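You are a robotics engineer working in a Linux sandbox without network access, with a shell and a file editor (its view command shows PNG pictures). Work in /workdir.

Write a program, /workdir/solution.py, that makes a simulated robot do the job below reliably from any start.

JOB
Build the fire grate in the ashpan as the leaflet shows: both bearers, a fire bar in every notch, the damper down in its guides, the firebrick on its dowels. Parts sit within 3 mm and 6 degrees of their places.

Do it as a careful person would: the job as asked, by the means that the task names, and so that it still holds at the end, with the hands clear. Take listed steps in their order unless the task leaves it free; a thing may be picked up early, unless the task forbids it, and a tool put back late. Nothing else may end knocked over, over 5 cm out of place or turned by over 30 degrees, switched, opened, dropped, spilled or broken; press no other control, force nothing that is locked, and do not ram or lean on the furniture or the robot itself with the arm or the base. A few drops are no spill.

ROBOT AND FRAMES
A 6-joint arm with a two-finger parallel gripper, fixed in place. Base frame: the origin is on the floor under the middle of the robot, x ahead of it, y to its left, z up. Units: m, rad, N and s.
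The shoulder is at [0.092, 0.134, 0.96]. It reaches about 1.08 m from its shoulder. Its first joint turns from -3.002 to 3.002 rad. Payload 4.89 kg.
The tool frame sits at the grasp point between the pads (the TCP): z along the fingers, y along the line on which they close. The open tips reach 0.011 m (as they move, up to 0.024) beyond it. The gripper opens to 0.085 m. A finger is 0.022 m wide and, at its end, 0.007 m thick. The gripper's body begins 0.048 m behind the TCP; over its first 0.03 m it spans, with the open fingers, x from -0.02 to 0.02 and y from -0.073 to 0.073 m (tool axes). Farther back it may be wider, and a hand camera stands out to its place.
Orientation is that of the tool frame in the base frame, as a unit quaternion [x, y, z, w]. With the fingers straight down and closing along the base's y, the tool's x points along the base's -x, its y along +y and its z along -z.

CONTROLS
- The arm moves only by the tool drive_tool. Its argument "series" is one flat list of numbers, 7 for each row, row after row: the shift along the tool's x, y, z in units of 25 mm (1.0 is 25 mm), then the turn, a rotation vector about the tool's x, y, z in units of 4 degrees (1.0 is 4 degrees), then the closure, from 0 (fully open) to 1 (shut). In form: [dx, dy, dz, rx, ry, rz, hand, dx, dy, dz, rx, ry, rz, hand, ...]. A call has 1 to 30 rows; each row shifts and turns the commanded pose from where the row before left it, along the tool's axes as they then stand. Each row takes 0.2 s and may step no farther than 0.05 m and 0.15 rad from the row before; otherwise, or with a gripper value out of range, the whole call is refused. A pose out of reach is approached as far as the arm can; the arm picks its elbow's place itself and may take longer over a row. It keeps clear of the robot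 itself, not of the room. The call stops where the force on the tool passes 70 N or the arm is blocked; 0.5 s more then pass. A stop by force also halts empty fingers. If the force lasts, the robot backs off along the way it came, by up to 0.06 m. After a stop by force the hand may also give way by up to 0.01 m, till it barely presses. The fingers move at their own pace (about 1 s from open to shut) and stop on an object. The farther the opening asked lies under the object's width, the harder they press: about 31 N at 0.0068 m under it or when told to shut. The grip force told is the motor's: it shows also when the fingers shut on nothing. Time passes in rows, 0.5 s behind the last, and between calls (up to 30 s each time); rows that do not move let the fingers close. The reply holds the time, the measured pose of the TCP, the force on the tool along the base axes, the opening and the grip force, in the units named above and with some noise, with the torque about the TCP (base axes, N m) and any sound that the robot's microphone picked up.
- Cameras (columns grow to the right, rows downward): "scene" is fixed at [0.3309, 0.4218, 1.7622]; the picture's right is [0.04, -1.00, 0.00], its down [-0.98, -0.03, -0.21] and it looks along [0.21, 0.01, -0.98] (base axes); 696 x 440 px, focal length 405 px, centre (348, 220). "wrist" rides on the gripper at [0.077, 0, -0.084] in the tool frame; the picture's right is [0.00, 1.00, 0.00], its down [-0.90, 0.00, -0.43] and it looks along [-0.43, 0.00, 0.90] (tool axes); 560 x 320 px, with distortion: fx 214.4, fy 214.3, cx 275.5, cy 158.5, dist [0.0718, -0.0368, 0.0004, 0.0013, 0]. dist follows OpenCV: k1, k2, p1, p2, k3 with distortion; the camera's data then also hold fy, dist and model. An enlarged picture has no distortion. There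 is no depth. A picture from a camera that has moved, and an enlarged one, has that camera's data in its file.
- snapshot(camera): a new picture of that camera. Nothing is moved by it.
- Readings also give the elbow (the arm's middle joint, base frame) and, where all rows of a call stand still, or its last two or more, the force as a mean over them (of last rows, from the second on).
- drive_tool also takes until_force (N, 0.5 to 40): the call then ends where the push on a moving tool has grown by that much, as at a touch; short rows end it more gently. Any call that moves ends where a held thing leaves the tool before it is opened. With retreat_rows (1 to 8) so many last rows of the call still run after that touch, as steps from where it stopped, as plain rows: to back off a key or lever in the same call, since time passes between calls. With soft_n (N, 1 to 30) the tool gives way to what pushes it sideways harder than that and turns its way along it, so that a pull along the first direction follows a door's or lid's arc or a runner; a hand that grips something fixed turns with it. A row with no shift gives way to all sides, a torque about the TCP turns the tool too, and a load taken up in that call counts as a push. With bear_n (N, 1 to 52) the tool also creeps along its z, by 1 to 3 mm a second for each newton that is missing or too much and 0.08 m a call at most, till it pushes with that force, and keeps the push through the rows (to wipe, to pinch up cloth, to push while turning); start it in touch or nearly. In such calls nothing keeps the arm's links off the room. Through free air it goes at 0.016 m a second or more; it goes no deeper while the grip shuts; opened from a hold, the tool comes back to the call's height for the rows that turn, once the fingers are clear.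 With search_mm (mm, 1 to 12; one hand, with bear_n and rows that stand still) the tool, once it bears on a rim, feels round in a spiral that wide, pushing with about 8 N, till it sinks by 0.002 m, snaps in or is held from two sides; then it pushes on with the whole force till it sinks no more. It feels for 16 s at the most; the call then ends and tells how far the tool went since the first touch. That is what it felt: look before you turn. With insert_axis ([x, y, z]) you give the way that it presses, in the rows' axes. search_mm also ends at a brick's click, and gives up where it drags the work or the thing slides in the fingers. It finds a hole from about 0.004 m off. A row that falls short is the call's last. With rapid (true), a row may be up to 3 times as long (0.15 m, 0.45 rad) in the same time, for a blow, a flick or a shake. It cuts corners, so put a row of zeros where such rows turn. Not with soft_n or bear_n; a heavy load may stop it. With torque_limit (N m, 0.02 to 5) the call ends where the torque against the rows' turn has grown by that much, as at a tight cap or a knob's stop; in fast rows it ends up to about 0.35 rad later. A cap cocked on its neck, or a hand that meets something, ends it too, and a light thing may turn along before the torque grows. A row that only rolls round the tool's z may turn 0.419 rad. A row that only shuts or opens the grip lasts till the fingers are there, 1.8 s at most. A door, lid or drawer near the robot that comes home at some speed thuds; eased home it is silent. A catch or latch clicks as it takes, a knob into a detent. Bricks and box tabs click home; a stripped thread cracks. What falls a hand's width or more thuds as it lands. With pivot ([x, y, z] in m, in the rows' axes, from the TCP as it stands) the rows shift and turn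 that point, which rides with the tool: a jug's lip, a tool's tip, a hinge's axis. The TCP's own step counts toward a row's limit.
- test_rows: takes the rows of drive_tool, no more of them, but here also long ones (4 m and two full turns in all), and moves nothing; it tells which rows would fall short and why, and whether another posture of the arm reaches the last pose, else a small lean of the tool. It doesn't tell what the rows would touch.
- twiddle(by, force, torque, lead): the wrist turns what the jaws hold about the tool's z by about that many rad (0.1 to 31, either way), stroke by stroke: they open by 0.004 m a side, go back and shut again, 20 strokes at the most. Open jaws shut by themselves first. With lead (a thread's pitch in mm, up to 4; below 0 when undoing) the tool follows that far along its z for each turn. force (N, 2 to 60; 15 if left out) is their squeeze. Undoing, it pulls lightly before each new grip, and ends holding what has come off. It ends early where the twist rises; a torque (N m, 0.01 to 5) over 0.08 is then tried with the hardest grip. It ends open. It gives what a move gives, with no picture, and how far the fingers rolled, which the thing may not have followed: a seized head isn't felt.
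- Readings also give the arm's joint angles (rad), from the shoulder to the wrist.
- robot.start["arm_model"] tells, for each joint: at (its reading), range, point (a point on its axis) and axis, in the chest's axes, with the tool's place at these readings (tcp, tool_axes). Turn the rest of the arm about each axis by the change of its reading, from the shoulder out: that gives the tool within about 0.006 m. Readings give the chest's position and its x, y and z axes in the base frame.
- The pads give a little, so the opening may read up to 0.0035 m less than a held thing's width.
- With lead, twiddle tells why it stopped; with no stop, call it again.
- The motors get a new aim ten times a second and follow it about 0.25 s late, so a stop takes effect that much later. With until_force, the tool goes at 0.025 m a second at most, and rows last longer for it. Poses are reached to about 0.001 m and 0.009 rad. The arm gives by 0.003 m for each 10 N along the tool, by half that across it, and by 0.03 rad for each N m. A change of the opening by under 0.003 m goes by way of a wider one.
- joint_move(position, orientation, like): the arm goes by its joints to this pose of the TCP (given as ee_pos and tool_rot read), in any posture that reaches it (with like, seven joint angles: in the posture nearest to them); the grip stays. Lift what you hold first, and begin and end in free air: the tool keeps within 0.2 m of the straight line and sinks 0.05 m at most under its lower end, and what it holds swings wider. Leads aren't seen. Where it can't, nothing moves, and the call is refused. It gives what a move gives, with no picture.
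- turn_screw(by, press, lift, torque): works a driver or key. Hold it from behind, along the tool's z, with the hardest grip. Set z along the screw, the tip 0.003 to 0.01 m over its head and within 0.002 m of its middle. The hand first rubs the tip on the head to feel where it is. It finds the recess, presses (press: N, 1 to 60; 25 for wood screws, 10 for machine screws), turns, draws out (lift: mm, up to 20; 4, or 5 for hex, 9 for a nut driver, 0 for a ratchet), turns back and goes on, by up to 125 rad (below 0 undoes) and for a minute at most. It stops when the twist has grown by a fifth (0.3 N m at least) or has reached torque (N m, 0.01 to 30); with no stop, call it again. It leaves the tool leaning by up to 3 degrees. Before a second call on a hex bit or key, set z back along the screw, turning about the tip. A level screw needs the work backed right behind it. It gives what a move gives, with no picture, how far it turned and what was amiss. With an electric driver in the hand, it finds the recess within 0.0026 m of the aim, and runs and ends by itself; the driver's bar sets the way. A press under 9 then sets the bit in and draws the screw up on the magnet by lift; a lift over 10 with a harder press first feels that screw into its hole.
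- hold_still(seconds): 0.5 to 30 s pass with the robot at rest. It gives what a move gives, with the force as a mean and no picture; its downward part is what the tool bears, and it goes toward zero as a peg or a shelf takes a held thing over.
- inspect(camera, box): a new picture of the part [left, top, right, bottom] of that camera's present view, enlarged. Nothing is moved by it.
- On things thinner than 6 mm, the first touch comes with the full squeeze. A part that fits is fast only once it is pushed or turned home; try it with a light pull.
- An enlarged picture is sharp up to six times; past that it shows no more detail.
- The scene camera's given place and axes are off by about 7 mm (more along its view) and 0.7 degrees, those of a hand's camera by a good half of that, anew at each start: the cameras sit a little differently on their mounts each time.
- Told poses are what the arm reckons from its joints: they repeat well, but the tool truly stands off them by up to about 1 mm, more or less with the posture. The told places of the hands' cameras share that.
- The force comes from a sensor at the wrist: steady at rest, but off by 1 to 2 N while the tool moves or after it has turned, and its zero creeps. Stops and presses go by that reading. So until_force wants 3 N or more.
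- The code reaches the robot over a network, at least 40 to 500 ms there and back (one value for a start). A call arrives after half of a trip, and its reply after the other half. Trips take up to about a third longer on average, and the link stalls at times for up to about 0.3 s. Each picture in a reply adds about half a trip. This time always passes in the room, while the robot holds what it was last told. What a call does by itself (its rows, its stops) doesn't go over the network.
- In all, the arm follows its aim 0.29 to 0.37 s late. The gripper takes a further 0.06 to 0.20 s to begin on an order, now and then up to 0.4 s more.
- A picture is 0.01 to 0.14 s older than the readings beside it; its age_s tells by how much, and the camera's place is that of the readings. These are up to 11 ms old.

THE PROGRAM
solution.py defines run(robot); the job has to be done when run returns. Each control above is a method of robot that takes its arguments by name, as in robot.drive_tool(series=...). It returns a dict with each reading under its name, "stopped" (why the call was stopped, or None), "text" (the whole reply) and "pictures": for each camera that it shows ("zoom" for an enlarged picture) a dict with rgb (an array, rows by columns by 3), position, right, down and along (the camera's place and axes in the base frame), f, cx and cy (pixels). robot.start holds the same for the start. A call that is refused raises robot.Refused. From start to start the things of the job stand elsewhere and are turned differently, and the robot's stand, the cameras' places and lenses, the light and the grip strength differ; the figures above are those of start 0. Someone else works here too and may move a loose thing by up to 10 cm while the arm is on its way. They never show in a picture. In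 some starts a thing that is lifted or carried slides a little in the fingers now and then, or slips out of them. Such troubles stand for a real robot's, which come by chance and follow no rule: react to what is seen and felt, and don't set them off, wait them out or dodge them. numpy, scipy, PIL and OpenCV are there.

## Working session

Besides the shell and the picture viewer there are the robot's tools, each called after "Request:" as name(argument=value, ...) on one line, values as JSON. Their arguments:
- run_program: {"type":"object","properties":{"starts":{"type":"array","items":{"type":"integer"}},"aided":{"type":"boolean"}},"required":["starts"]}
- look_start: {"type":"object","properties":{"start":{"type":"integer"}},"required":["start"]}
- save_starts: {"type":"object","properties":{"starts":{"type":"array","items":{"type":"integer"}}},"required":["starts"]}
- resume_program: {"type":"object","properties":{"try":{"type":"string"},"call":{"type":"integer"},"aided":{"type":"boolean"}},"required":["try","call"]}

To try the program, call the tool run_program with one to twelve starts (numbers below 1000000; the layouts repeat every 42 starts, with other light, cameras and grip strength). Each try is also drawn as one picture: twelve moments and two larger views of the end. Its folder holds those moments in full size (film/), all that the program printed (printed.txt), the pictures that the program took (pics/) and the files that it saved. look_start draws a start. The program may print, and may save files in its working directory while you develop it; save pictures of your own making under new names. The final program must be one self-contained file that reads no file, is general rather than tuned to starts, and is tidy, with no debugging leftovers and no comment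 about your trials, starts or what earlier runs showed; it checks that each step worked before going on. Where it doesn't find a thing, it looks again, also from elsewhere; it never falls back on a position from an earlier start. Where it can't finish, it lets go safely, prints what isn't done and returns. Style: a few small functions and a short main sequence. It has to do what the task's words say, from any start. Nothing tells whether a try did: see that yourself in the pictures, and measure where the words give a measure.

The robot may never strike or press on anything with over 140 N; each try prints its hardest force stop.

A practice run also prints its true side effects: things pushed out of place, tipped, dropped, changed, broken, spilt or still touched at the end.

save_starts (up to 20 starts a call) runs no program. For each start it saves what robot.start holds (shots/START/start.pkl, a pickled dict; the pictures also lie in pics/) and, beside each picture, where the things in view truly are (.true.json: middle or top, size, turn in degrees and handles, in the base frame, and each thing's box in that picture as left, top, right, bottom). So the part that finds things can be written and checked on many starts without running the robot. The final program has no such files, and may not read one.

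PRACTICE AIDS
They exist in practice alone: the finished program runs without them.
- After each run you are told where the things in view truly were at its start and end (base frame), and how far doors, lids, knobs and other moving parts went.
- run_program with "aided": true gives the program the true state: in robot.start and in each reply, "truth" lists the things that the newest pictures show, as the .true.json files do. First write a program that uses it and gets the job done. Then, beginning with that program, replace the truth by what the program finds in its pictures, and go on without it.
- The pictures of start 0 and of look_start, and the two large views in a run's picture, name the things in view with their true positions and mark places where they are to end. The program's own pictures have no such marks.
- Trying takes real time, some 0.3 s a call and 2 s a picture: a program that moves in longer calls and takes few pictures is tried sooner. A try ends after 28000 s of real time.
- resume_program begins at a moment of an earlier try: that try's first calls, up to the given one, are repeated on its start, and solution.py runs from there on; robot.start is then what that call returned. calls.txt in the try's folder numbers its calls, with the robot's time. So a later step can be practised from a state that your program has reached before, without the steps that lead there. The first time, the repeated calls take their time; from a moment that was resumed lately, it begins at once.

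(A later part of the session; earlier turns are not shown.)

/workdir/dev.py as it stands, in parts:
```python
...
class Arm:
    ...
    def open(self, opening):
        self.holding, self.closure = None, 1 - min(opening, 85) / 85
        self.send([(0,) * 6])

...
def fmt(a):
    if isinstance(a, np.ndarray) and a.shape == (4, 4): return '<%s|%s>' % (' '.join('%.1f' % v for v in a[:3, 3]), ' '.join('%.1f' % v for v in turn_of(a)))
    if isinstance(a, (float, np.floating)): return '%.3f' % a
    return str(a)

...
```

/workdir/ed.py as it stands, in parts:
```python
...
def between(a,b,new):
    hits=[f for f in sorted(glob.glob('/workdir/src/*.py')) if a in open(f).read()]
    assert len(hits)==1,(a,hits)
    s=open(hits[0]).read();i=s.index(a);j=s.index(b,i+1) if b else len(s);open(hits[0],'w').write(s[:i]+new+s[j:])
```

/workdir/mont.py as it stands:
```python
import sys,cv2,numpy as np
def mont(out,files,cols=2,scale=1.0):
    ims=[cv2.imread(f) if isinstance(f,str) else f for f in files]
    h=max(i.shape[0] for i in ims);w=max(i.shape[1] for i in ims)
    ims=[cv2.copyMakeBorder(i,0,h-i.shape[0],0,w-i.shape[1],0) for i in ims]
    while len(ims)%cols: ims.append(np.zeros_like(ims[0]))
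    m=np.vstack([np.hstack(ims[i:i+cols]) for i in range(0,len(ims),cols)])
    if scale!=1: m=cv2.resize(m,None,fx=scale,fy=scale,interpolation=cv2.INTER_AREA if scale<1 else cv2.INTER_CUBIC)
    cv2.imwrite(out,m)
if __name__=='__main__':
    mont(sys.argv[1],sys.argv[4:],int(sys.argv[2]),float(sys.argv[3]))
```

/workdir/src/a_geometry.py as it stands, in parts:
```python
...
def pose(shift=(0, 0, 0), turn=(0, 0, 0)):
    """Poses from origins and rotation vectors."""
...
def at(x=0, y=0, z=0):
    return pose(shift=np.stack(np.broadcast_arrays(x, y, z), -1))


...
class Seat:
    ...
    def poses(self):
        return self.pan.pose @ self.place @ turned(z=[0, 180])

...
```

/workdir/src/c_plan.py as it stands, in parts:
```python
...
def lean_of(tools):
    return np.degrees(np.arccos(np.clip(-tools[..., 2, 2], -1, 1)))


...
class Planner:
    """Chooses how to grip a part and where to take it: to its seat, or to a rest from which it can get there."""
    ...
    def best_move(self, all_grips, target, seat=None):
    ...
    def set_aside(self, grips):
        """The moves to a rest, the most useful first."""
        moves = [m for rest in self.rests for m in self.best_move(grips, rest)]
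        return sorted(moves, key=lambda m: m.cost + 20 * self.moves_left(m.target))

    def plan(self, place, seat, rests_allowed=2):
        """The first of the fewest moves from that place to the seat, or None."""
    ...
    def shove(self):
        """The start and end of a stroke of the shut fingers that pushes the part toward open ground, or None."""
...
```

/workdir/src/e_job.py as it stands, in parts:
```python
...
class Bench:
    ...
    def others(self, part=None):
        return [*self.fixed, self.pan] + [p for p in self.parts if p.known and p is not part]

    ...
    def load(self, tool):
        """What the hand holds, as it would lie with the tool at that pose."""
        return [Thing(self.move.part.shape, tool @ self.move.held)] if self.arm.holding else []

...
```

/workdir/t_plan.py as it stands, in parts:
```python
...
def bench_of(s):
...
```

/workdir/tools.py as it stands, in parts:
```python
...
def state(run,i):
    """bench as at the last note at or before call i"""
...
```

```bash
cd /workdir && cat src/d_arm.py src/e_job.py
```

```text
# ---------------------------------------------------------------- the arm

class Arm:
    """Drives the tool to poses in the board's frame, keeping track of the commanded pose."""

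    def __init__(self, robot, board):
        self.robot, self.board, self.closure, self.holding = robot, board, 0.0, None
        self.read(robot.start)
        self.aim, self.astray = self.told, False

    def read(self, reply):
        self.told = pose(1000 * np.array(reply["ee_pos"]), Rotation.from_quat(reply["tool_rot"]).as_rotvec(degrees=True))
        self.opening = 1000 * reply["width"]

    @property
    def tool(self):
        return inv(self.board.pose) @ self.told

    def send(self, rows, **options):
        """One call of drive_tool; returns why it stopped, if it did."""
        reply = self.robot.drive_tool(series=[float(x) for row in rows for x in (*row, self.closure)], **options)
        self.read(reply)
        stopped = reply["stopped"] or ""
        if self.holding and self.opening < self.holding / 2 - 1:
            self.holding, self.aim = None, self.told
            raise Dropped("the part slipped out of the fingers")
        return stopped

    def rows_to(self, tool, stride):
        goal = self.board.pose @ tool
        shift, turn = goal[:3, 3] - self.aim[:3, 3], turn_of(inv(self.aim) @ goal)
        count = int(max(norm(shift) / stride, norm(turn) / 8)) + 1
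        axes = (self.aim @ pose(turn=np.arange(count)[:, None] * turn / count))[:, :3, :3]
        self.aim = goal
        return [(*(shift @ R / count / 25), *(turn / count / 4)) for R in axes]

    def move(self, *tools, stride=35):
        """Goes through free air."""
        rows = [row for tool in tools for row in self.rows_to(tool, stride)] + [(0,) * 6]
        stopped = any(self.send(rows[i:i + 30]) for i in range(0, len(rows), 30))
        slack = inv(self.aim) @ self.told
        if stopped or norm(slack[:3, 3]) > 4:
            self.aim = self.told
            raise Setback("the arm did not get where it should")
        self.aim = self.aim @ pose(0.2 * slack[:3, 3], 0.2 * turn_of(slack))

    def feel(self, *tools, force=5, stride=5):
        """Goes through these poses till it meets that force; returns how far short of the last it ended."""
        start = self.aim[:3, 3]
        rows = [row for tool in tools for row in self.rows_to(tool, stride)]
        way = unit(self.aim[:3, 3] - start)
        stopped = any(self.send(rows[i:i + 30], until_force=force) for i in range(0, len(rows), 30))
        short = (self.aim - self.told)[:3, 3] @ way
        if stopped:
            self.aim = pose(-short * way) @ self.aim
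            if apart(self.aim, self.told)[1] > 0.7:
                self.aim = self.told
        return short

    def grope(self):
        """Bears down lightly and feels round for a hole; tells whether the part ended in one."""
        stopped = self.send([(0,) * 6] * 2, bear_n=6, search_mm=3, insert_axis=(-self.tool[2, :3]).tolist())
        self.aim, self.astray = self.told, not stopped
        return "it sank" in stopped

    def withdraw(self, height):
        """Rises along the pads. A search that ran out leaves the commanded pose unknown until the hand is free."""
        self.send(self.rows_to(pose(height * way_out(self.tool)) @ self.tool, 10) + [(0,) * 6])
        if self.astray or apart(self.aim, self.told)[0] > 4:
            self.aim, self.astray = self.told, False

    def open(self, opening):
        self.holding, self.closure = None, 1 - min(opening, 85) / 85
        self.send([(0,) * 6])

    def grip(self, width):
        self.open(0)
        if not width - 4.5 < self.opening < width + 3:
            self.open(width + PLAY)
            raise Setback("the fingers did not close on the part")
        self.holding = width


# ---------------------------------------------------------------- the bench

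SURE = 0.5


class Bench:
    """What is known about the board and the things on it, and the ways to go about over it and look."""

    def __init__(self, robot):
        self.robot, self.parts, self.pan = robot, kit(), Thing(PAN, at(0, 35))
        self.seats, self.brick = leaflet_steps(self.pan), self.parts[-1]
        eye, along = (1000 * np.array(robot.start["pictures"]["scene"][key]) for key in ("position", "along"))
        self.board = Thing(place=pose(eye + along * (BOARD_HEIGHT - eye[2]) / along[2]))
        self.mounts = {"scene": Thing(), "wrist": Thing()}
        self.arm, self.reach = Arm(robot, self.board), Reach(self.board)
        self.fixed, self.surveyed, self.move, self.doubts = [BOARD, STANDS], False, None, []

    def obstacles(self):
        """The known things and, while the hand is empty, the other parts where they were last thought to be."""
        return [*self.fixed, self.pan] + [p for p in self.parts if p.known or not self.arm.holding]

    def others(self, part=None):
        return [*self.fixed, self.pan] + [p for p in self.parts if p.known and p is not part]

    def seated(self):
        return [part for part in self.parts if any(seat.holds(part) for seat in self.seats)]

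    def empty_seats(self):
        return [seat for seat in self.seats if not any(map(seat.holds, self.parts))]

    def first_time(self, doubt):
        """Notes a doubt about a part or a seat; tells whether it is new."""
        self.doubts.append(doubt)
        return self.doubts.count(doubt) % 2 == 1

    def load(self, tool):
        """What the hand holds, as it would lie with the tool at that pose."""
        return [Thing(self.move.part.shape, tool @ self.move.held)] if self.arm.holding else []

    def picture(self, camera, points):
        """An enlarged view that takes in these points."""
        whole = View(self.robot.start["pictures"][camera], self.board, self.mounts[camera])
        hand = []
        if camera == "wrist":
            whole.told = self.arm.told @ CAMERA
            hand = [Thing(fingers(max(round(self.arm.opening), 1)), self.arm.tool), *self.load(self.arm.tool)]
        pixels, size = whole.project(at(), points)[0], np.array(whole.size[::-1])
        half = size / 2 * np.clip(((np.ptp(pixels, axis=0) + 16) / size).max(), 1 / 6, 1)
        middle = np.clip((pixels.min(0) + pixels.max(0)) / 2, half, size - half)
        reply = self.robot.inspect(camera=camera, box=[round(x) for x in (*(middle - half), *(middle + half))])
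        return View(reply["pictures"]["zoom"], self.board, self.mounts[camera], hand)

    def travel(self, goal):
        """Goes to the goal, or to above it, at a height at which the hand and its load pass over everything."""
        ends = np.array([self.arm.tool, goal])
        lean = unit(np.cross(-UP, ends[:, :3, 2])) * lean_of(ends)[:, None]
        bearing = self.reach.bearing(ends[:, :3, 3])
        roll = (turn_of(pose(turn=-lean) @ ends @ DOWNWARD)[:, 2] - bearing + 190) % 360 - 190
        distance, angle = apart(*ends)
        count = int(max(distance / 32, angle / 7, abs(np.diff(bearing + roll)[0]) / 7)) + 2
        path = (pose(np.linspace(*ends[:, :3, 3], count), np.linspace(*lean, count))
                @ turned(z=np.linspace(*(bearing + roll), count)) @ DOWNWARD)
        ground = Ground(self.obstacles(), 12, lowest=BRICK.size[2] - 15)
        points = np.vstack([hand_points(min(round(self.arm.opening), 75)),
                            *(carry(load.pose, load.shape.points[::5]) for load in self.load(at()))])
        heights = path[:, 2, 3] + np.maximum(ground.overlap(self.reach.eased(path, 45, 60), points) + 22, 0)
        path[:, 2, 3] = np.minimum(np.maximum.accumulate(heights), np.maximum.accumulate(heights[::-1])[::-1])
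        self.arm.move(*self.reach.eased(path, 45))

    def park(self, sides=(-40, 40)):
        """Swings the hand to the nearest of these angles beside the board, out of the scene camera's way."""
        headings = self.reach.bearing(np.zeros(3)) + np.array(sides)
        places = pose(self.reach.shoulder) @ turned(z=headings) @ at(470, 0, 60) @ DOWNWARD
        self.travel(places[apart(places, self.arm.tool)[0].argmin()])

    def look(self, points, stations):
        """Views of the points through the hand's camera; a station is its heading, slant and distance."""
        middle, ground, views = (points.min(0) + points.max(0)) / 2, Ground(self.obstacles(), 15), []
        outward = unit(np.cross(middle - self.reach.shoulder, UP))
        for heading, slant, distance in sorted(stations, reverse=bool(self.arm.tool[:3, 0] @ outward > 0)):
            tools = (pose(middle, np.arange(0, 50, 3)[:, None] * outward) @ turned(z=self.reach.bearing(middle) + heading)
                     @ turned(y=-slant) @ DOWNWARD @ turned(z=90) @ at(z=-distance) @ inv(CAMERA))
            able = np.isfinite(self.reach.cost(tools, ground)) & (ground.overlap(tools, hand_points(75)) < -10)
            if able.any():
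                self.arm.closure = 1.0 if self.arm.holding else 0.0
                self.travel(tools[able.argmax()])
                views.append(self.picture("wrist", points))
        return views

    def see_pan(self, views, guess):
        """The pan's pose, if the views show it at about that guess."""
        pan, seated, shift = Thing(PAN, guess), self.seated(), guess @ inv(self.pan.pose)
        hiding = [Thing(p.shape, shift @ p.pose) if p in seated else p for p in self.parts if p.known]
        shares = fit(views, [pan], hiding, {pan: ((0.5, 0.5, 0), (0, 0, 0.2))})
        note("pan", len(views), min(shares), pan.pose)  #dbg
        return pan.pose if min(shares) > SURE else None

    def confirm(self, views, part, doubt=(2, 0.2), judge=min):
        """Measures a part in these views; it stays known only if it is where it was thought to be."""
        expected = part.pose
        shares = fit(views, [part], self.others(part), {part: doubt})
        part.known = judge(shares) > SURE and apart(part.pose, expected)[0] < 4
        note("confirm", part.name, len(views), judge(shares), part.pose, np.array(shares), part=part)  #dbg
        return part.known


def find_board(bench):
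    """Finds the board roughly in the scene camera: greener than the table, the dark pan on its far half."""
    view = View(bench.robot.snapshot(camera="scene")["pictures"]["scene"], bench.board, bench.mounts["scene"])
    x, y, yaw = grid(np.arange(-500, 501, 20), np.arange(-500, 501, 20), np.arange(0, 180, 4))
    found, contrast = find_sheet(view, (-10, 10, 0), BOARD.shape.corners[4:], at(x, y) @ turned(z=yaw))
    note("board", contrast, bench.board.pose @ found)  #dbg
    if contrast < 0.4:
        raise Setback("the board is not to be seen")
    both = found @ turned(z=[0, 180])
    floor = np.column_stack(grid([-60, 0, 60], [40, 60, 80], [20]))
    bench.board.pose = bench.board.pose @ both[view.sample(view.project(both, floor)[0]).mean((1, 2)).argmin()]
    return view


def find_leaflet(view):
    """The leaflet, which stands behind the board and is bluer than the table."""
    x, y, yaw = grid(np.arange(-400, 400, 15), np.arange(200, 500, 15), np.arange(-40, 41, 4))
    found, contrast = find_sheet(view, (-2, 0, 4), LEAFLET.corners[[0, 1, 4, 3]], at(x, y) @ turned(z=yaw))
    note("leaflet", contrast, found)  #dbg
    return Thing(LEAFLET, found)


def spot_pan(view, place, radius, turn):
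    """Where the view shows the pan, within that distance and turn of a place."""
    evidence = Evidence(view, [], place)
    x, y, z, yaw = grid(*[np.arange(-radius, radius + 1, 4)] * 2, [-10, 0, 10], np.arange(-turn, turn + 1, 3))
    poses = best_of(lambda p: evidence.rate(PAN, p, 4, 300), place @ at(x, y, z) @ turned(z=yaw), 30)
    return climb(lambda p: evidence.rate(PAN, p, 2, 600), poses, 3, (0, 0, 1.5))[0]


def grounded(place):
    return at(z=-place[2, 3]) @ place


def survey(bench):
    """Finds the board, the pan and the leaflet, and measures how the two cameras sit on their mounts."""
    for mount in bench.mounts.values():
        mount.pose = at()
    bench.fixed = [BOARD, STANDS, find_leaflet(find_board(bench))]
    pan, scene = bench.pan, bench.picture("scene", box(-330, 320, -140, 140, 0, 30))
    pan.pose, eye = grounded(spot_pan(scene, at(0, 35), 120, 30)), scene.eye
    for view in bench.look(carry(pan.pose, box(-150, 170, -100, 100, 0, 30)), [(0, 25, 300)]):
        bench.board.pose = bench.board.pose @ spot_pan(view, pan.pose, 44, 0) @ inv(pan.pose)
    scene.mount.pose = inv(scene.told) @ bench.board.pose @ eye
    stations = [(-80, 25, 250), (0, 50, 300), (0, 25, 190), (0, 25, 340), (80, 25, 250)]
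    views = [scene, *bench.look(carry(pan.pose, box(-110, 125, -65, 65, 0, 35)), stations)]
    free = {bench.board: (10, (0.02, 0.02, 2)), pan: ((3, 3, 0), (0, 0, 1)),
            bench.mounts["wrist"]: (4, 0.5), scene.mount: (15, 1)}
    things = [thing for thing in bench.others() if thing.shape is not LEAFLET]
    share = min(fit(views, things, [], free, (8, 6, 4, 3, 2, 1.5, 1, 0.7, 0.5, 0.5)))
    note("survey", share, bench.board.pose, pan.pose, bench.mounts["wrist"].pose, scene.mount.pose)  #dbg
    bench.surveyed = share > 0.65 and len(views) > 3
    if not bench.surveyed:
        raise Setback("the pictures of the board do not agree")


def grate_views(bench):
    """Views of the grate from three sides. The pan is loose, so it is measured anew, and sought if it is gone."""
    guess = bench.pan.pose
    for heading in (0, 70, -70):
        views = bench.look(carry(guess, box(-100, 115, -60, 60, 0, 70)), [(-70, 25, 220), (0, 40, 240), (70, 25, 220)])
        seen = bench.see_pan(views, guess)
        if seen is not None:
            for thing in (*bench.seated(), bench.pan):
                thing.pose = seen @ inv(bench.pan.pose) @ thing.pose
            return views
        for view in bench.look(surroundings(bench.pan.pose[:3, 3], 200), [(heading, 25, 330)]):
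            guess = grounded(spot_pan(view, bench.pan.pose, 120, 30))
    raise Stuck("the ashpan is not to be found")


# ---------------------------------------------------------------- finding parts

def surroundings(spot, radius):
    return box(-radius, radius, -radius, radius, 0, 40) + (*spot[:2], 0)


def scan(bench, part, tile, radius):
    """The scene camera's best guess at a part within a square of the table, and how good it is."""
    others, shape = bench.others(part), part.shape
    view = bench.picture("scene", surroundings(tile, radius + shape.size.max() / 2))
    guesses = resting_poses(shape, Ground(others), tile, radius, 6 * radius ** 2)
    place, rating = search(shape, [Evidence(view, others, pose(tile))], guesses)
    guess = Thing(shape, place)
    note("tile", place, rating)  #dbg
    return rating * min(fit([view], [guess], others, {guess: (1, 0.5)}, (1, 0.5))), place[:3, 3]


def likely_spots(bench, part):
    """Where to look for a part: where it last was, where the scene camera suggests, then all over the table."""
    if part.pose[:3, 3].any():
        yield part.pose[:3, 3], 110
    bench.park()
    tiles = np.column_stack(grid(np.arange(-400, 401, 200), [-170, 30, 230], [0]))
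    ratings, spots = zip(*(scan(bench, part, tile, 105) for tile in tiles))
    order = np.argsort(ratings)[::-1]
    note("ranking", np.array(ratings)[order])  #dbg
    yield from [(spots[k], 40) for k in order[:3]] + [(tiles[k], 110) for k in order]


def find(bench, part):
    """Finds a part whose place isn't known, however it lies, and checks on the parts beside it."""
    others = bench.others(part)
    for spot, radius in likely_spots(bench, part):
        views = bench.look(surroundings(spot, radius + 30), [(heading, 25, 260 + radius / 2) for heading in (0, -70, 70)])
        if not views:
            continue
        guesses = np.concatenate([resting_poses(part.shape, Ground(others), spot, radius, 25 * radius ** 2),
                                  poses_near(part.shape, part.pose)])
        part.pose, rating = search(part.shape, [Evidence(view, others, pose(spot)) for view in views], guesses)
        note("search", part.name, spot, radius, rating, part.pose, part=part)  #dbg
        if rating > 0.03 and examine(bench, part):
            for other in bench.parts:
                if other.known and other is not part and norm((other.pose[:3, 3] - spot)[:2]) < radius:
                    bench.confirm(views, other, (0.2, 0.1), np.median)
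            return
    raise Stuck(f"the {part.name} is not to be found")


def close_views(bench, part):
    """Views of a part from close by, on three sides."""
    distance = 200 + np.ptp(carry(part.pose, part.shape.corners)[:, 2]) / 2
    stations = [(70, 25, distance), (0, 40, distance + 30), (-70, 25, distance)]
    return bench.look(carry(part.pose, part.shape.corners * (1 + 30 / part.shape.size)), stations)


def examine(bench, part):
    """Measures a part that was found roughly; tells whether it is really there."""
    views, others = close_views(bench, part), bench.others(part)
    if not views:
        return False
    evidence = [Evidence(view, others, part.pose) for view in views]
    part.pose, rating = search(part.shape, evidence, poses_near(part.shape, part.pose))
    note("examine", part.name, len(views), rating, part.pose, part=part)  #dbg
    if part.shape is BRICK:
        part.pose = max(part.pose @ turned(x=[0, 180]), key=lambda p: holes_seen(views, p))
    return bench.confirm(views, part, (3, 1), np.median if rating > 0.1 else min)


# ---------------------------------------------------------------- handling parts

def squared(held):
    """How a part sits in the hand once the pads have pressed it flat between them."""
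    across = held[:3, abs(held[1, :3]).argmax()]
    held = pose(15 * UP, np.degrees(np.cross(across * np.sign(across[1]), (0, 1, 0)))) @ at(z=-15) @ held
    return at(y=-held[1, 3]) @ held


def pick(bench, move):
    """Takes the part up, after a last look that it still lies there."""
    arm, part, out = bench.arm, move.part, way_out(move.pick)
    expected, upright = part.pose, abs(part.pose[2, :3])
    bench.travel(pose(35 * out) @ move.pick)
    view = bench.picture("wrist", carry(part.pose, part.shape.corners))
    if not bench.confirm([view], part, (1 - 0.95 * upright, 0.02 + 0.3 * upright), np.median):
        part.pose = expected
        if bench.first_time(part):
            raise Setback(f"the {part.name} seems to have moved")
    tool, part.known = part.pose @ inv(expected) @ move.pick, False
    arm.open(move.width + PLAY)
    if arm.feel(pose(25 * out) @ tool, tool, force=6) > 2.5:
        raise Setback("something is in the fingers' way")
    arm.grip(move.width)
    move.held = squared(inv(arm.tool) @ part.pose)
    arm.withdraw(25)


def bring_over(bench, move):
    """Carries the part over its target; over a seat it looks that the pan is still there."""
    pan = bench.pan.pose
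    bench.travel(move.target @ inv(move.held))
    if move.seat and bench.see_pan([bench.picture("wrist", carry(pan, PAN.corners))], pan) is None:
        grate_views(bench)
        move.target = bench.pan.pose @ inv(pan) @ move.target
        bench.travel(move.target @ inv(move.held))


def settle(bench, seat, goal, height):
    """Feels for the seat with a part that stopped high. One that has slid down in the fingers stops high
    though it is home, so at a second try a part that cannot sink further is left for the camera to judge."""
    caught = bench.arm.grope()
    offset = (bench.arm.tool - goal)[:3, 3]
    note("groped", caught, offset)  #dbg
    if norm(offset[:2]) > 3.5 or (not caught and offset[2] > height - 3 and bench.first_time(seat)):
        raise Setback(f"the {NAMES[seat.shape]} does not go down")


def lower(bench, move):
    """Lowers the part by feel, and lets go of it once it is down."""
    arm, part, goal = bench.arm, move.part, move.target @ inv(move.held)
    stop = max(Ground(bench.others(part), 1).overlap(goal[None], hand_points(move.width))[0] + 0.7, -2)
    snag, force = (move.seat.snag, 7) if move.seat else (0, 3)
    height = stop + arm.feel(at(z=snag + HOVER) @ goal, at(z=stop) @ goal, force=force, stride=3.5)
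    note("lowered", stop, height, (inv(goal) @ arm.tool))  #dbg
    if move.seat and height > max(snag, stop + 2):
        settle(bench, move.seat, goal, height)
    part.pose = move.target
    arm.open(move.width + PLAY - 3)
    arm.withdraw(25)


def transfer(bench, move):
    """Makes a move and looks at the outcome."""
    note("PLAN", move.part.name, move.cost, move.width, lean_of(move.pick), lean_of(move.target @ inv(move.held)), move.held, move.target)  #dbg
    bench.move = move
    try:
        if not bench.arm.holding:
            pick(bench, move)
        bring_over(bench, move)
        lower(bench, move)
    except Setback as setback:
        if isinstance(setback, Dropped):
            move.part.pose = bench.arm.tool @ move.held
        bench.arm.withdraw(30)
        raise
    bench.confirm(grate_views(bench) if move.seat else close_views(bench, move.part), move.part)


def put_back(bench):
    """Takes a part that is still in the hand back to where it was picked up."""
    if bench.arm.holding:
        bench.move.target, bench.move.seat = bench.move.part.pose, None
        transfer(bench, bench.move)


def shove(bench, part):
    """Pushes a part that the hand cannot take to where it can."""
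    stroke = Planner(part, bench.others(part), bench.reach).shove()
    if stroke is None:
        raise Stuck(f"the {part.name} lies where the hand cannot take it")
    note("SHOVE", part.pose, *stroke)  #dbg
    bench.arm.closure = 1.0
    bench.travel(stroke[0])
    part.known = False
    if bench.arm.feel(stroke[0]) < 3:
        bench.arm.feel(stroke[1], force=8)
    bench.arm.withdraw(30)


def next_move(bench, seat, parts):
    """A move that brings one of these parts nearer to the seat, or None; the brick gives way if need be."""
    brick = bench.brick
    for part in parts:
        if move := Planner(part, bench.others(part), bench.reach).plan(part.pose, seat):
            return move
    for part in parts:
        if Planner(part, [t for t in bench.others(part) if t is not brick], bench.reach).plan(part.pose, seat):
            planner = Planner(brick, bench.others(brick), bench.reach)
            moves = planner.set_aside(planner.grips(brick.pose))
            return next((move for move in moves if apart(move.target, brick.pose)[0] > 80), None)


def advance(bench, seat):
    """Takes one step toward filling the seat."""
    parts = [part for part in bench.parts if part.shape is seat.shape and part not in bench.seated()]
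    if move := next_move(bench, seat, parts):
        transfer(bench, move)
    else:
        shove(bench, parts[0])


def check_grate(bench):
    """Looks the whole grate over; tells whether every part is in its seat."""
    views = grate_views(bench)
    for part in bench.parts:
        bench.confirm(views, part, (0.5, 0.2), np.median)
    return not bench.empty_seats()


def build(bench):
    """Works toward the leaflet's first unfinished step, again and again, till the grate is seen to be whole."""
    for attempt in range(45):
        try:
            if not bench.surveyed:
                bench.park([(-40, 40, -60, 60)[attempt % 4]])
                survey(bench)
            put_back(bench)
            while lost := [part for part in bench.parts if not part.known]:
                find(bench, lost[0])
            if bench.empty_seats():
                advance(bench, bench.empty_seats()[0])
            elif check_grate(bench):
                return
        except Setback as setback:
            print(f"Setback: {setback}.")
            note("SETBACK", str(setback))  #dbg
    raise Stuck("too many setbacks")


def run(robot):
    bench = Bench(robot)
    hook(bench)  #dbg
    for stage in (build, put_back, Bench.park):
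        try:
            stage(bench)
        except (Stuck, Setback, robot.Refused) as trouble:
            print(f"Stopped: {trouble}.")
            note("STUCK", str(trouble))  #dbg
    missing = [NAMES[seat.shape] for seat in bench.empty_seats()]
    print("Not in place: " + ", ".join(missing) if missing else "The fire grate is built.")
```

```bash
cd /workdir && cat build.py mkresume.py x_go.py x_lift.py x_drop.py src/z_dev.py t.py stats.py; ls runs | tail -30
```

```text
import sys,glob
core=''.join(open(f).read() for f in sorted(glob.glob('/workdir/src/[a-y]_*.py')))
dev=core+open('/workdir/src/z_dev.py').read()
open('/workdir/dev.py','w').write(dev)
mode=sys.argv[1] if len(sys.argv)>1 else 'dev'
if mode=='final': out=''.join(l for l in core.splitlines(True) if not l.rstrip().endswith('#dbg'))
elif mode=='dev': out=dev
elif mode=='none': sys.exit()
else: out=dev+'\n'+open(mode).read()
open('/workdir/solution.py','w').write(out)
import sys,pickle,subprocess,base64
run,call,test=sys.argv[1],int(sys.argv[2]),sys.argv[3]
S=[s for s in pickle.load(open(f'runs/{run}/states.pkl','rb')) if s[0]<=call][-1][2]
L=pickle.load(open(f'runs/{run}/log.pkl','rb'))
import numpy as np
pics={c:{k:(np.zeros_like(v) if k=='rgb' else v) for k,v in p.items()} for c,p in L[0][2]['pictures'].items()}
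import zlib
blob=base64.b64encode(zlib.compress(pickle.dumps((S,pics)))).decode()
open('o/resume.py','w').write(f'''
import base64, zlib
def restored(robot):
    S, pics = pickle.loads(zlib.decompress(base64.b64decode("{blob}")))
    robot.start = dict(robot.hold_still(seconds=0.5), pictures=pics); DEV['log'][0] = ('start', {{}}, robot.start)
    b = Bench(robot); hook(b)
    b.board.pose, b.mounts['wrist'].pose, b.mounts['scene'].pose, parts, leaf, b.pan.pose = S
    for p, (T, k) in zip(b.parts, parts): p.pose, p.known = T, k
    b.fixed = b.fixed[:2] + [Thing(LEAFLET, leaf)]; b.surveyed = True
    return b
def truth_of(b, name, spot):
    r = b.robot.snapshot(camera='wrist')
    c = [(carry(inv(b.board.pose), 1000 * np.array(t['centre']))[0], t) for t in r['truth'] if t['name'] == name]
    p, t = min(c, key=lambda x: norm(x[0] - spot))
    return p.round(1), t['yaw'] + 45, t['tilt']
'''+open(test).read())
subprocess.run(['python3','build.py','o/resume.py'])
def test_run(robot):
    b = restored(robot); full = advance; first = b.seats.index(b.empty_seats()[0])
    def adv(bench, seat):
        if bench.seats.index(seat) > first: raise Stuck('test done')
        full(bench, seat)
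    globals()['advance'] = adv
    try: build(b)
    except Stuck as s: print(s)

# practice only: lets parts fall during the lift
def test_run(robot):
    seed = int(abs(robot.start['pictures']['scene']['position'][0]) * 1e4) + 1
    rng = np.random.default_rng(seed); todo = {int(rng.integers(2)), *map(int, rng.choice(np.arange(2, 9), 3, replace=False)), 9, 10}; print('drops', todo)
    plain = Arm.move
    def move(self, *tools, **k):
        b = DEV['bench']
        if self.holding and b.move.seat and b.seats.index(b.move.seat) in todo:
            todo.remove(b.seats.index(b.move.seat))
            rows = self.rows_to(at(*rng.normal(0, 3, 2), rng.uniform(0, 40)) @ self.tool @ pose(turn=rng.normal(0, 3, 3)), 35) + [(0,) * 6]
            self.send(rows)
            w, self.holding = self.holding, None
            self.closure = 1 - min(w + 8, 85) / 85
            self.send(self.rows_to(at(z=10) @ self.tool, 5) + [(0,) * 6] * 2); self.aim = self.told
            raise Dropped('test drop of ' + b.move.part.name)
        plain(self, *tools, **k)
    Arm.move = move
    main_run(robot)

# practice only: lets parts fall on the way
GROUPS = [(0, 1), (2, 3), (5, 8), (9, 10)]
def test_run(robot):
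    seed = int(abs(robot.start['pictures']['scene']['position'][0]) * 1e4) + SALT
    rng = np.random.default_rng(seed); todo = set(PICK(rng)); print('drops', todo)
    plain = Arm.move
    def move(self, *tools, **k):
        b = DEV['bench']
        if self.holding and b.move.seat and b.seats.index(b.move.seat) in todo:
            todo.remove(b.seats.index(b.move.seat))
            n = int(rng.uniform(0.1, 1) * len(tools)) + 1
            rows = [row for tool in tools[:n + 2] for row in self.rows_to(tool, 35)]
            for i in range(0, len(rows) - 2, 30): self.send(rows[:-2][i:i + 30])
            w, self.holding = self.holding, None
            self.closure = 1 - min(w + 8, 85) / 85
            self.send(rows[-2:] + [(0,) * 6] * 2); self.aim = self.told
            note('TESTDROP', n, len(tools))
            raise Dropped('test drop of ' + b.move.part.name)
        plain(self, *tools, **k)
    Arm.move = move
    full = next_move
    def nm(bench, seat):
        if not todo and bench.seats.index(seat) > last: raise Stuck('test done')
        return full(bench, seat)
    last = max(todo); globals()['next_move'] = nm
    main_run(robot)
SALT = 0
PICK = lambda rng: GROUPS[rng.integers(4)]


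# ---- development harness
import copy, pickle, time, traceback
np.set_printoptions(precision=2, suppress=True, linewidth=200)
DEV = dict(states=[], log=[], out=None, bench=None, truth=None, t0=time.time(), time=0)

def hook(bench): DEV['bench'] = bench

def fmt(a):
    if isinstance(a, np.ndarray) and a.shape == (4, 4): return '<%s|%s>' % (' '.join('%.1f' % v for v in a[:3, 3]), ' '.join('%.1f' % v for v in turn_of(a)))
    if isinstance(a, (float, np.floating)): return '%.3f' % a
    return str(a)

def note(*a, part=None):
    s = '[%d/%d #%d] ' % (time.time() - DEV['t0'], DEV['time'], len(DEV['log']) - 1) + ' '.join(fmt(x) for x in a)
    if part is not None and DEV['truth']:
        B = inv(DEV['bench'].board.pose)
        c = [(carry(B, 1000 * np.array(t['centre']))[0] - part.pose[:3, 3], t) for t in DEV['truth'] if t['name'] == part.name]
        if c:
            d, t = min(c, key=lambda x: norm(x[0]))
            s += ' TRUE-est %s yaw %s tilt %s/%.0f' % (d.round(1), t['yaw'] + 45, t['tilt'], np.degrees(np.arccos(min(part.pose[2, 2], 1))))
    b = DEV['bench']
    if b: DEV['states'].append((len(DEV['log']) - 1, copy.deepcopy(a), (b.board.pose, b.mounts['wrist'].pose, b.mounts['scene'].pose, [(p.pose, p.known) for p in b.parts], b.fixed[2].pose if len(b.fixed) > 2 else None, b.pan.pose)))
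    if DEV['out']: print(s, file=DEV['out'], flush=True)
    else: print(s)

class Logged:
    def __init__(s, robot): s._r = robot; s.start = robot.start; s.Refused = robot.Refused; DEV['log'].append(('start', {}, robot.start))
    def __getattr__(s, name):
        def call(**k):
            r = getattr(s._r, name)(**k); DEV['log'].append((name, k, r)); DEV['truth'] = r.get('truth'); DEV['time'] = r.get('time', DEV['time'])
            if r.get('stopped') and 'as much as was asked' not in r['stopped']: note('STOP', r['stopped'])
            if 'out of reach' in r.get('text', ''): note('REACH', [l for l in r['text'].splitlines() if 'out of reach' in l][0][:200])
            return r
        return call

main_run = run

def run(robot):
    DEV['out'] = open('dbg.txt', 'w'); DEV['t0'] = time.time()
    try: (globals().get('test_run') or main_run)(Logged(robot))
    except Exception: print(traceback.format_exc()[-900:])
    finally:
        pickle.dump(DEV['log'], open('log.pkl', 'wb')); pickle.dump(DEV['states'], open('states.pkl', 'wb')); print('real', round(time.time() - DEV['t0']))
from tools import *
for run in ('022_start10','022_start13','022_start25'):
    L,b,a=state(run,81);p=[p for p in b.parts[:2] if p not in b.seated()][0];t=time.time();s=Planner(p,b.others(p),b.reach).shove();print(fmt(p.pose),[fmt(x) for x in s],time.time()-t)
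for n in (388,404):
    L,b,a=state('022_start29',n);t=time.time();m=next_move(b,b.seats[-1],[b.brick]);print(m.cost,m.width,fmt(m.target),time.time()-t)
import sys,glob,re
for d in sorted(glob.glob(f'runs/{sys.argv[1]}_start*')):
    res={}
    for l in open(d+'/dbg.txt'):
        m=re.search(r'\] (confirm [a-z ]+ \d|pan \d|survey|board|leaflet) (-?[\d.]+)',l)
        if m: res.setdefault(m[1].replace('confirm ','').replace('grate ','').replace('fire ','').replace(' plate',''),[]).append(float(m[2]))
    print(d[5:],'; '.join('%s %.2f'%(k,min(v)) for k,v in res.items()))
    for l in open(d+'/dbg.txt'):
        if re.search('groped|STOP|REACH|STUCK|SETBACK',l): print('     ',l.strip()[:200])
015_start0
016_start17
017_start0
018_start0
019_start14
019_start16
019_start18
019_start2
019_start21
019_start22
019_start27
019_start7
020_start11
020_start12
020_start26
020_start3
020_start4
020_start5
020_start6
020_start8
021_start3
022_start10
022_start13
022_start15
022_start23
022_start25
022_start28
022_start29
022_start9
023_start13
```

```bash
cd /workdir && cat tools.py ed.py; nproc; free -g
```

```text
from dev import *
import dev
from mont import mont
class R:
    def __init__(s,d): s.start=d
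def P(txt):
    a,b=txt.strip('<>').split('|');return pose([float(x) for x in a.split()],[float(x) for x in b.split()])
def told(L,i):
    while 'ee_pos' not in L[i][2]: i-=1
    r=L[i][2];return pose(1000*np.array(r['ee_pos']),Rotation.from_quat(r['tool_rot']).as_rotvec(degrees=True)),1000*r['width']
def view_of(L,i,b):
    n,k,r=L[i];cam=k['camera'];pic=r['pictures'].get('zoom') or r['pictures'][cam]
    T,w=told(L,i);hand=[Thing(fingers(max(round(w),1)),inv(b.board.pose)@T)] if cam=='wrist' else []
    v=View(pic,b.board,b.mounts[cam],hand);v.rgb=pic['rgb'];v.tool=inv(b.board.pose)@T;return v
def draw(v,things,others=(),s=2,col=(0,0,255)):
    im=cv2.resize(np.ascontiguousarray(v.rgb[...,::-1]),None,fx=s,fy=s,interpolation=cv2.INTER_CUBIC)
    d=v.depth([*things,*others])
    for t in things:
        for p in v.edges(t,d)[1]: cv2.circle(im,tuple(int(x) for x in ((p+.5)*s-.5)*16),12,col,-1,cv2.LINE_AA,4)
    return im
def load(run):
    return pickle.load(open(f'runs/{run}/log.pkl','rb'))
def state(run,i):
    """bench as at the last note at or before call i"""
    L=load(run);S=[s for s in pickle.load(open(f'runs/{run}/states.pkl','rb')) if s[0]<=i][-1]
    b=Bench(R(L[0][2]));hook(b)
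    b.board.pose,b.mounts['wrist'].pose,b.mounts['scene'].pose,parts,leaf=S[2][:5]
    if len(S[2])>5: b.pan.pose=S[2][5]
    for p,(T,k) in zip(b.parts,parts): p.pose,p.known=T,k
    if leaf is not None: b.fixed=b.fixed[:2]+[Thing(LEAFLET,leaf)]
    return L,b,S[1]
import glob
def sub(old,new):
    hits=[f for f in sorted(glob.glob('/workdir/src/*.py')) if old in open(f).read()]
    assert len(hits)==1 and open(hits[0]).read().count(old)==1,(old,hits)
    s=open(hits[0]).read();open(hits[0],'w').write(s.replace(old,new))
def between(a,b,new):
    hits=[f for f in sorted(glob.glob('/workdir/src/*.py')) if a in open(f).read()]
    assert len(hits)==1,(a,hits)
    s=open(hits[0]).read();i=s.index(a);j=s.index(b,i+1) if b else len(s);open(hits[0],'w').write(s[:i]+new+s[j:])
2
               total        used        free      shared  buff/cache   available
Mem:               3           0           3           0           0           3
Swap:              0           0           0
```

```bash
cd /workdir && python3 build.py dev && grep -n "firebrick" runs/022_start29/dbg.txt | grep -E "PLAN|confirm firebrick 3" | cut -c1-220 | head -30; cat > t.py <<'E'
from tools import *
for n in (388,404):
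    L,b,a=state('022_start29',n)
    p=b.brick;pl=Planner(p,b.others(p),b.reach);seat=b.seats[-1]
    print('at',fmt(p.pose))
    m=pl.plan(p.pose,seat);print(m.cost,m.width,fmt(m.target),m.seat)
    m2=pl.plan(m.target,seat);print(' then',m2.cost,m2.width,fmt(m2.target),m2.seat,lean_of(m2.pick),lean_of(m2.target@inv(m2.held)),fmt(m2.held))
    ok=0
    for k in range(10):
        T=m.target@pose(np.random.normal(0,.5,3),np.random.normal(0,.3,3))
        ok+=pl.plan(T,seat,0) is not None
    print('robust',ok)
E
python3 t.py
```

```text
22:[385/152 #43] confirm firebrick 3 0.843 <328.0 -88.8 25.0|0.4 0.1 -99.2> [0.96 0.84 0.91] TRUE-est [-0.8  0.8  2.2] yaw 81.0 tilt 0/0
136:[1357/1032 #367] PLAN firebrick 2.963 68 0.125 0.323 <0.0 0.0 4.8|180.0 -0.0 0.5> <100.2 35.1 55.0|-0.0 -0.0 -180.0>
141:[1419/1089 #388] confirm firebrick 3 0.931 <337.6 -50.3 10.2|-79.0 -63.2 -78.5> [0.97 0.93 0.96] TRUE-est [-0.5  0.5  2. ] yaw -124.0 tilt 90/91
142:[1441/1089 #388] PLAN firebrick 3.734 52 0.520 0.193 <0.0 0.0 16.6|-69.4 69.1 69.1> <20.0 -85.0 11.0|-35.2 -84.9 -35.2>
145:[1492/1155 #404] confirm firebrick 3 0.913 <19.6 -85.8 10.3|-35.2 -85.1 -35.1> [0.92 0.91 0.99] TRUE-est [-0.1  1.5  1.9] yaw -49.0 tilt 90/90
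146:[1515/1155 #404] PLAN firebrick 3.333 52 0.229 0.024 <0.0 0.0 16.6|-69.3 69.3 69.3> <20.0 -85.0 11.0|-35.2 -84.9 -35.2>
149:[1560/1215 #420] confirm firebrick 3 0.987 <20.3 -85.3 10.2|-35.2 -85.1 -35.1> [1.   0.99 1.  ] TRUE-est [-0.7  1.   1.9] yaw -49.0 tilt 90/90
150:[1578/1215 #420] PLAN firebrick 3.329 52 0.200 0.014 <0.0 0.0 16.6|-69.3 69.3 69.3> <20.0 -85.0 11.0|-35.2 -84.9 -35.2>
153:[1619/1269 #436] confirm firebrick 3 0.893 <20.9 -85.6 10.2|-35.2 -85.1 -35.0> [0.9  0.89 0.99] TRUE-est [0.1 1.3 2. ] yaw -49.0 tilt 90/90
154:[1636/1269 #436] PLAN firebrick 3.332 52 0.227 0.031 <0.0 0.0 16.6|-69.3 69.3 69.3> <20.0 -85.0 11.0|-35.2 -84.9 -35.2>
157:[1676/1322 #452] confirm firebrick 3 0.892 <20.9 -85.1 10.2|-35.3 -85.1 -35.1> [0.9  0.89 0.96] TRUE-est [-0.7  1.5  1.9] yaw -49.0 tilt 90/90
158:[1692/1322 #452] PLAN firebrick 3.330 52 0.172 0.044 <-0.0 0.0 16.6|-69.3 69.3 69.3> <20.0 -85.0 11.0|-35.2 -84.9 -35.2>
161:[1732/1374 #468] confirm firebrick 3 0.900 <20.3 -85.8 10.5|-35.4 -85.1 -35.1> [0.91 0.9  0.98] TRUE-est [-0.8  1.5  1.7] yaw -49.0 tilt 90/90
162:[1751/1374 #468] PLAN firebrick 3.336 52 0.198 0.088 <0.0 0.0 16.6|-69.2 69.3 69.3> <20.0 -85.0 11.0|-35.2 -84.9 -35.2>
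165:[1795/1428 #484] confirm firebrick 3 0.912 <21.0 -85.8 10.2|-35.2 -85.1 -35.0> [0.92 0.91 0.98] TRUE-est [-0.   1.4  2. ] yaw -49.0 tilt 90/90
166:[1815/1428 #484] PLAN firebrick 3.330 52 0.165 0.070 <0.0 0.0 16.6|-69.2 69.3 69.3> <20.0 -85.0 11.0|-35.2 -84.9 -35.2>
169:[1857/1485 #500] confirm firebrick 3 0.900 <20.8 -86.1 10.2|-35.1 -85.2 -35.0> [0.9  0.9  0.99] TRUE-est [-0.5  1.1  2. ] yaw -49.0 tilt 90/90
170:[1878/1485 #500] PLAN firebrick 3.330 52 0.215 0.023 <-0.0 0.0 16.6|-69.3 69.3 69.3> <20.0 -85.0 11.0|-35.2 -84.9 -35.2>
173:[1922/1542 #516] confirm firebrick 3 0.887 <20.9 -86.0 10.3|-35.3 -85.1 -35.1> [0.9  0.89 0.99] TRUE-est [-0.6  1.   1.9] yaw -49.0 tilt 90/90
174:[1944/1542 #516] PLAN firebrick 3.329 52 0.167 0.042 <-0.0 0.0 16.6|-69.3 69.3 69.3> <20.0 -85.0 11.0|-35.2 -84.9 -35.2>
177:[1988/1600 #532] confirm firebrick 3 0.901 <20.8 -85.7 10.2|-35.2 -85.1 -35.0> [0.9 0.9 1. ] TRUE-est [0.2 1.4 1.9] yaw -49.0 tilt 90/90
178:[2011/1600 #532] PLAN firebrick 3.331 52 0.208 0.038 <0.0 -0.0 16.6|-69.3 69.3 69.3> <20.0 -85.0 11.0|-35.2 -84.9 -35.2>
181:[2055/1661 #548] confirm firebrick 3 0.891 <20.2 -86.0 10.3|-35.2 -85.1 -35.0> [0.9  0.89 0.99] TRUE-est [-0.6  1.7  1.8] yaw -49.0 tilt 90/90
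182:[2076/1661 #548] PLAN firebrick 3.330 52 0.190 0.049 <-0.0 0.0 16.6|-69.3 69.3 69.3> <20.0 -85.0 11.0|-35.2 -84.9 -35.2>
185:[2117/1718 #564] confirm firebrick 3 0.940 <20.9 -86.2 10.3|-35.3 -85.1 -35.2> [0.95 0.94 0.99] TRUE-est [-0.6  1.2  1.9] yaw -49.0 tilt 90/90
186:[2136/1718 #564] PLAN firebrick 3.328 52 0.200 0.002 <0.0 0.0 16.6|-69.3 69.3 69.3> <20.0 -85.0 11.0|-35.2 -84.9 -35.2>
189:[2179/1774 #580] confirm firebrick 3 0.920 <20.7 -86.1 10.4|-35.4 -85.1 -35.1> [0.92 0.92 0.99] TRUE-est [-0.5  1.   1.7] yaw -49.0 tilt 90/90
190:[2199/1774 #580] PLAN firebrick 3.337 52 0.212 0.101 <0.0 0.0 16.6|-69.2 69.4 69.4> <20.0 -85.0 11.0|-35.2 -84.9 -35.2>
193:[2256/1830 #596] confirm firebrick 3 0.898 <20.9 -85.1 10.2|-35.2 -85.1 -35.1> [0.9  0.9  0.99] TRUE-est [-0.7  1.5  1.9] yaw -49.0 tilt 90/90
194:[2271/1830 #596] PLAN firebrick 3.328 52 0.175 0.014 <0.0 0.0 16.6|-69.3 69.3 69.3> <20.0 -85.0 11.0|-35.2 -84.9 -35.2>
at <337.6 -50.3 10.2|-79.0 -63.2 -78.5>
3.742330881362442 68 <20.0 -85.0 11.0|-100.8 -41.8 -100.8> None
 then 17.73539224148844 68 <100.2 35.1 55.0|0.0 0.0 0.0> <dev.Seat object at 0x7f991f4488c0> 37.49999999999996 52.50000000000005 <-13.0 -0.0 12.4|161.4 -0.0 -79.6>
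robust 10
at <19.6 -85.8 10.3|-35.2 -85.1 -35.1>
3.365917537671163 52 <100.0 -85.0 11.0|-35.2 -84.9 -35.2> None
 then 40.72929160142749 68 <100.2 35.1 55.0|-0.0 -0.0 -180.0> <dev.Seat object at 0x7f990654c560> 29.999999999999964 60.000000000000036 <-2.4 0.0 32.1|-0.0 120.0 -0.0>
robust 10
```

```bash
cd /workdir && cat > e.py <<'E'
from ed import *
between('''    def plan(self, place, seat, rests_allowed=2):''','''    def shove(self):''','''    def plan(self, place, seat, rests_allowed=2):
        """The first of the fewest and easiest moves from that place to the seat, or None."""
        grips = self.grips(place)
        moves = [m for target in seat.poses for m in self.best_move(grips, target, seat)]
        detours = self.set_aside(grips) if rests_allowed and not moves else []
        for more, count in enumerate((24, 4)[:rests_allowed]):
            for move in [] if moves else detours[:count]:
                if onward := self.plan(at(z=-1) @ move.target, seat, more):
                    move.cost += onward.cost
                    moves.append(move)
        return min(moves, key=lambda m: m.cost, default=None)

''')
E
python3 e.py && python3 build.py dev && time python3 t.py; cat t_plan.py
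```

```text
at <337.6 -50.3 10.2|-79.0 -63.2 -78.5>
17.328244331964385 68 <180.0 -85.0 11.0|127.3 0.0 127.3> None
 then 13.12927503456467 68 <100.2 35.1 55.0|-0.0 -0.0 -180.0> <dev.Seat object at 0x7f0f4cb4c8c0> 59.99999999999999 30.00000000000003 <-6.1 0.0 5.3|-173.9 0.0 46.6>
robust 10
at <19.6 -85.8 10.3|-35.2 -85.1 -35.1>
17.184386676276443 52 <20.0 -85.0 11.0|35.2 -84.9 35.2> None
 then 12.917859714854416 68 <100.2 35.1 55.0|0.0 0.0 0.0> <dev.Seat object at 0x7f0f33b4c5f0> 45.0 45.000000000000014 <5.3 0.0 8.4|0.0 135.0 0.0>
robust 10
from dev import *
import json,dev,sys
class R:
    def __init__(s,d): s.start=d
def bench_of(s):
    d=pickle.load(open(f'shots/{s}/start.pkl','rb'));t=json.load(open(f'shots/{s}/pics/000_scene.true.json'))['things']
    dm=[x for x in t if x['name']=='damper plate'][0];T=pose(1000*np.array(dm['centre']),(0,0,-45))@at(-300,-65,-32)
    b=Bench(R(d));b.board.pose=T
    b.fixed.append(Thing(LEAFLET,at(0,310)))
    br=[x for x in t if x['name']=='firebrick']
    if br:
        br=br[0]
        p=inv(T)@pose(1000*np.array(br['centre']),(0,0,br['yaw']))
        if br['tilt']>45: p=p@turned(y=90)
        b.parts[-1].pose=p;b.parts[-1].known=True
    return b
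if __name__=='__main__':
  for s in map(int,sys.argv[1:]):
    b=bench_of(s);print('START',s)
    for part,seat in zip(b.parts,b.seats):
        if not part.known: continue
        t0=time.time()
        m=Planner(part,b.others(part),b.reach).plan(part.pose,seat)
        if m is None: print(part.name,'NONE',fmt(part.pose),time.time()-t0)
        else: print(part.name,fmt(part.pose),'cost %.1f w %d lean %.1f/%.1f'%(m.cost,m.width,lean_of(m.pick),lean_of(m.target@inv(m.held))),fmt(m.held),fmt(m.target),'%.1fs'%(time.time()-t0))
        part.pose=seat.poses[0]
real	2m29.177s
user	2m12.515s
sys	0m16.758s
```

```bash
cd /workdir && python3 - <<'E'
import json,glob
for s in range(30):
    t=json.load(open(f'shots/{s}/pics/000_scene.true.json'))['things']
    print(s,[(x['tilt'],x['yaw']) for x in t if x['name']=='firebrick'],end='; ')
E
cat > t.py <<'E'
from t_plan import *
for s in range(30):
    b=bench_of(s)
    if not b.brick.known: print(s,'unseen');continue
    for part,seat in zip(b.parts[:-1],b.seats): part.pose=seat.poses[0]
    t0=time.time();part=b.brick
    m=Planner(part,b.others(part),b.reach).plan(part.pose,b.seats[-1])
    print(s,fmt(part.pose),m and 'cost %.1f w %d lean %.1f/%.1f'%(m.cost,m.width,lean_of(m.pick),lean_of(m.target@inv(m.held))),m and fmt(m.target),'%.1fs'%(time.time()-t0))
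E
python3 t.py
```

```text
0 [(0, -116.0)]; 1 [(0, -57.0)]; 2 [(0, -19.0)]; 3 [(0, 62.0)]; 4 [(0, 15.0)]; 5 [(0, 55.0)]; 6 [(0, 78.0)]; 7 [(0, 139.0)]; 8 [(0, 56.0)]; 9 [(0, 24.0)]; 10 [(0, -149.0)]; 11 [(0, -111.0)]; 12 [(0, -27.0)]; 13 [(0, 46.0)]; 14 [(0, 73.0)]; 15 [(0, 134.0)]; 16 [(0, -25.0)]; 17 [(0, 145.0)]; 18 [(0, -20.0)]; 19 [(0, 9.0)]; 20 [(90, -149.0)]; 21 [(90, 175.0)]; 22 [(12, -73.0)]; 23 [(0, 111.0)]; 24 [(0, 47.0)]; 25 [(0, -175.0)]; 26 [(0, 154.0)]; 27 [(0, -103.0)]; 28 [(0, -140.0)]; 29 [(0, 36.0)]; 0 <281.6 -133.0 26.0|0.0 0.0 -71.0> cost 3.0 w 22 lean 0.0/0.0 <100.3 35.0 55.0|0.0 0.0 0.0> 3.0s
1 <384.9 28.2 17.0|0.0 0.0 -12.0> cost 4.7 w 22 lean 7.5/7.5 <100.3 35.0 55.0|0.0 0.0 0.0> 2.3s
2 <65.2 -137.2 26.0|0.0 0.0 26.0> cost 2.8 w 68 lean 0.0/0.0 <100.3 35.0 55.0|0.0 0.0 0.0> 2.1s
3 <203.1 -130.9 26.0|0.0 0.0 107.0> cost 3.1 w 68 lean 0.0/0.0 <100.3 35.0 55.0|0.0 0.0 0.0> 2.0s
4 <336.1 -115.3 26.0|0.0 0.0 60.0> cost 2.8 w 68 lean 0.0/0.0 <100.3 35.0 55.0|0.0 0.0 0.0> 2.0s
5 <116.9 -85.6 26.0|0.0 0.0 100.0> cost 3.0 w 68 lean 0.0/0.0 <100.3 35.0 55.0|0.0 0.0 0.0> 2.0s
6 <44.0 -84.9 26.0|0.0 0.0 123.0> cost 3.1 w 22 lean 0.0/0.0 <100.3 35.0 55.0|0.0 0.0 180.0> 1.8s
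7 <382.7 47.3 17.0|-0.0 -0.0 -176.0> cost 6.6 w 22 lean 16.1/15.0 <100.3 35.0 55.0|0.0 0.0 180.0> 1.7s
8 <316.3 -26.2 26.0|0.0 0.0 101.0> cost 3.1 w 68 lean 0.0/0.0 <100.3 35.0 55.0|0.0 0.0 0.0> 2.0s
9 <389.8 -16.3 17.0|0.0 0.0 69.0> cost 2.8 w 68 lean 0.0/0.0 <100.3 35.0 55.0|0.0 0.0 0.0> 1.8s
10 <215.9 -136.5 26.0|-0.0 -0.0 -104.0> cost 2.9 w 68 lean 0.0/0.0 <100.3 35.0 55.0|0.0 0.0 180.0> 1.6s
11 <390.5 96.1 17.0|0.0 0.0 -66.0> cost 4.6 w 22 lean 7.5/7.5 <100.3 35.0 55.0|0.0 0.0 0.0> 1.8s
12 <136.7 -94.1 26.0|0.0 0.0 18.0> cost 3.0 w 68 lean 0.0/0.0 <100.3 35.0 55.0|0.0 0.0 0.0> 1.9s
13 <331.1 -128.7 26.0|0.0 0.0 91.0> cost 3.0 w 68 lean 0.0/0.0 <100.3 35.0 55.0|0.0 0.0 0.0> 1.7s
14 <304.9 139.2 26.0|0.0 0.0 118.0> cost 5.5 w 22 lean 15.0/15.0 <100.3 35.0 55.0|0.0 0.0 180.0> 1.6s
15 <267.5 -29.8 26.0|0.0 0.0 179.0> cost 3.0 w 68 lean 0.0/0.0 <100.3 35.0 55.0|0.0 0.0 180.0> 1.7s
16 <250.5 -147.1 26.0|0.0 0.0 20.0> cost 2.8 w 68 lean 0.0/0.0 <100.3 35.0 55.0|0.0 0.0 0.0> 1.8s
17 <250.5 -140.1 26.0|-0.0 -0.0 -170.0> cost 2.9 w 68 lean 0.0/0.0 <100.3 35.0 55.0|0.0 0.0 180.0> 1.7s
18 <58.2 138.5 26.0|0.0 0.0 25.0> cost 3.2 w 22 lean 0.0/0.0 <100.3 35.0 55.0|0.0 0.0 0.0> 1.8s
19 <280.2 -107.5 26.0|0.0 0.0 54.0> cost 2.7 w 68 lean 0.0/0.0 <100.3 35.0 55.0|0.0 0.0 0.0> 1.8s
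20 <207.4 188.7 2.0|79.5 62.1 -79.5> cost 13.8 w 68 lean 37.5/52.5 <100.3 35.0 55.0|0.0 0.0 0.0> 1.8s
21 <353.7 181.0 2.0|104.1 37.9 -104.1> cost 13.0 w 68 lean 37.5/52.5 <100.3 35.0 55.0|0.0 0.0 180.0> 1.6s
22 <247.7 -164.1 24.0|0.0 0.0 -28.0> cost 3.0 w 22 lean 0.0/0.0 <100.3 35.0 55.0|0.0 0.0 0.0> 1.8s
23 <92.1 -73.6 26.0|0.0 0.0 156.0> cost 2.9 w 22 lean 0.0/0.0 <100.3 35.0 55.0|0.0 0.0 180.0> 1.7s
24 <27.1 185.2 17.0|0.0 0.0 92.0> cost 2.8 w 68 lean 0.0/0.0 <100.3 35.0 55.0|0.0 0.0 0.0> 1.8s
25 <271.7 -141.5 26.0|-0.0 -0.0 -130.0> cost 2.7 w 68 lean 0.0/0.0 <100.3 35.0 55.0|0.0 0.0 180.0> 1.7s
26 <174.1 -89.1 26.0|-0.0 -0.0 -161.0> cost 2.7 w 68 lean 0.0/0.0 <100.3 35.0 55.0|0.0 0.0 180.0> 1.9s
27 <283.7 -17.7 26.0|0.0 0.0 -58.0> cost 3.0 w 22 lean 0.0/0.0 <100.3 35.0 55.0|0.0 0.0 0.0> 1.9s
28 <175.5 -147.1 26.0|-0.0 -0.0 -95.0> cost 2.9 w 68 lean 0.0/0.0 <100.3 35.0 55.0|0.0 0.0 180.0> 1.9s
29 <327.6 -88.4 26.0|0.0 0.0 81.0> cost 2.9 w 68 lean 0.0/0.0 <100.3 35.0 55.0|0.0 0.0 0.0> 2.0s
```

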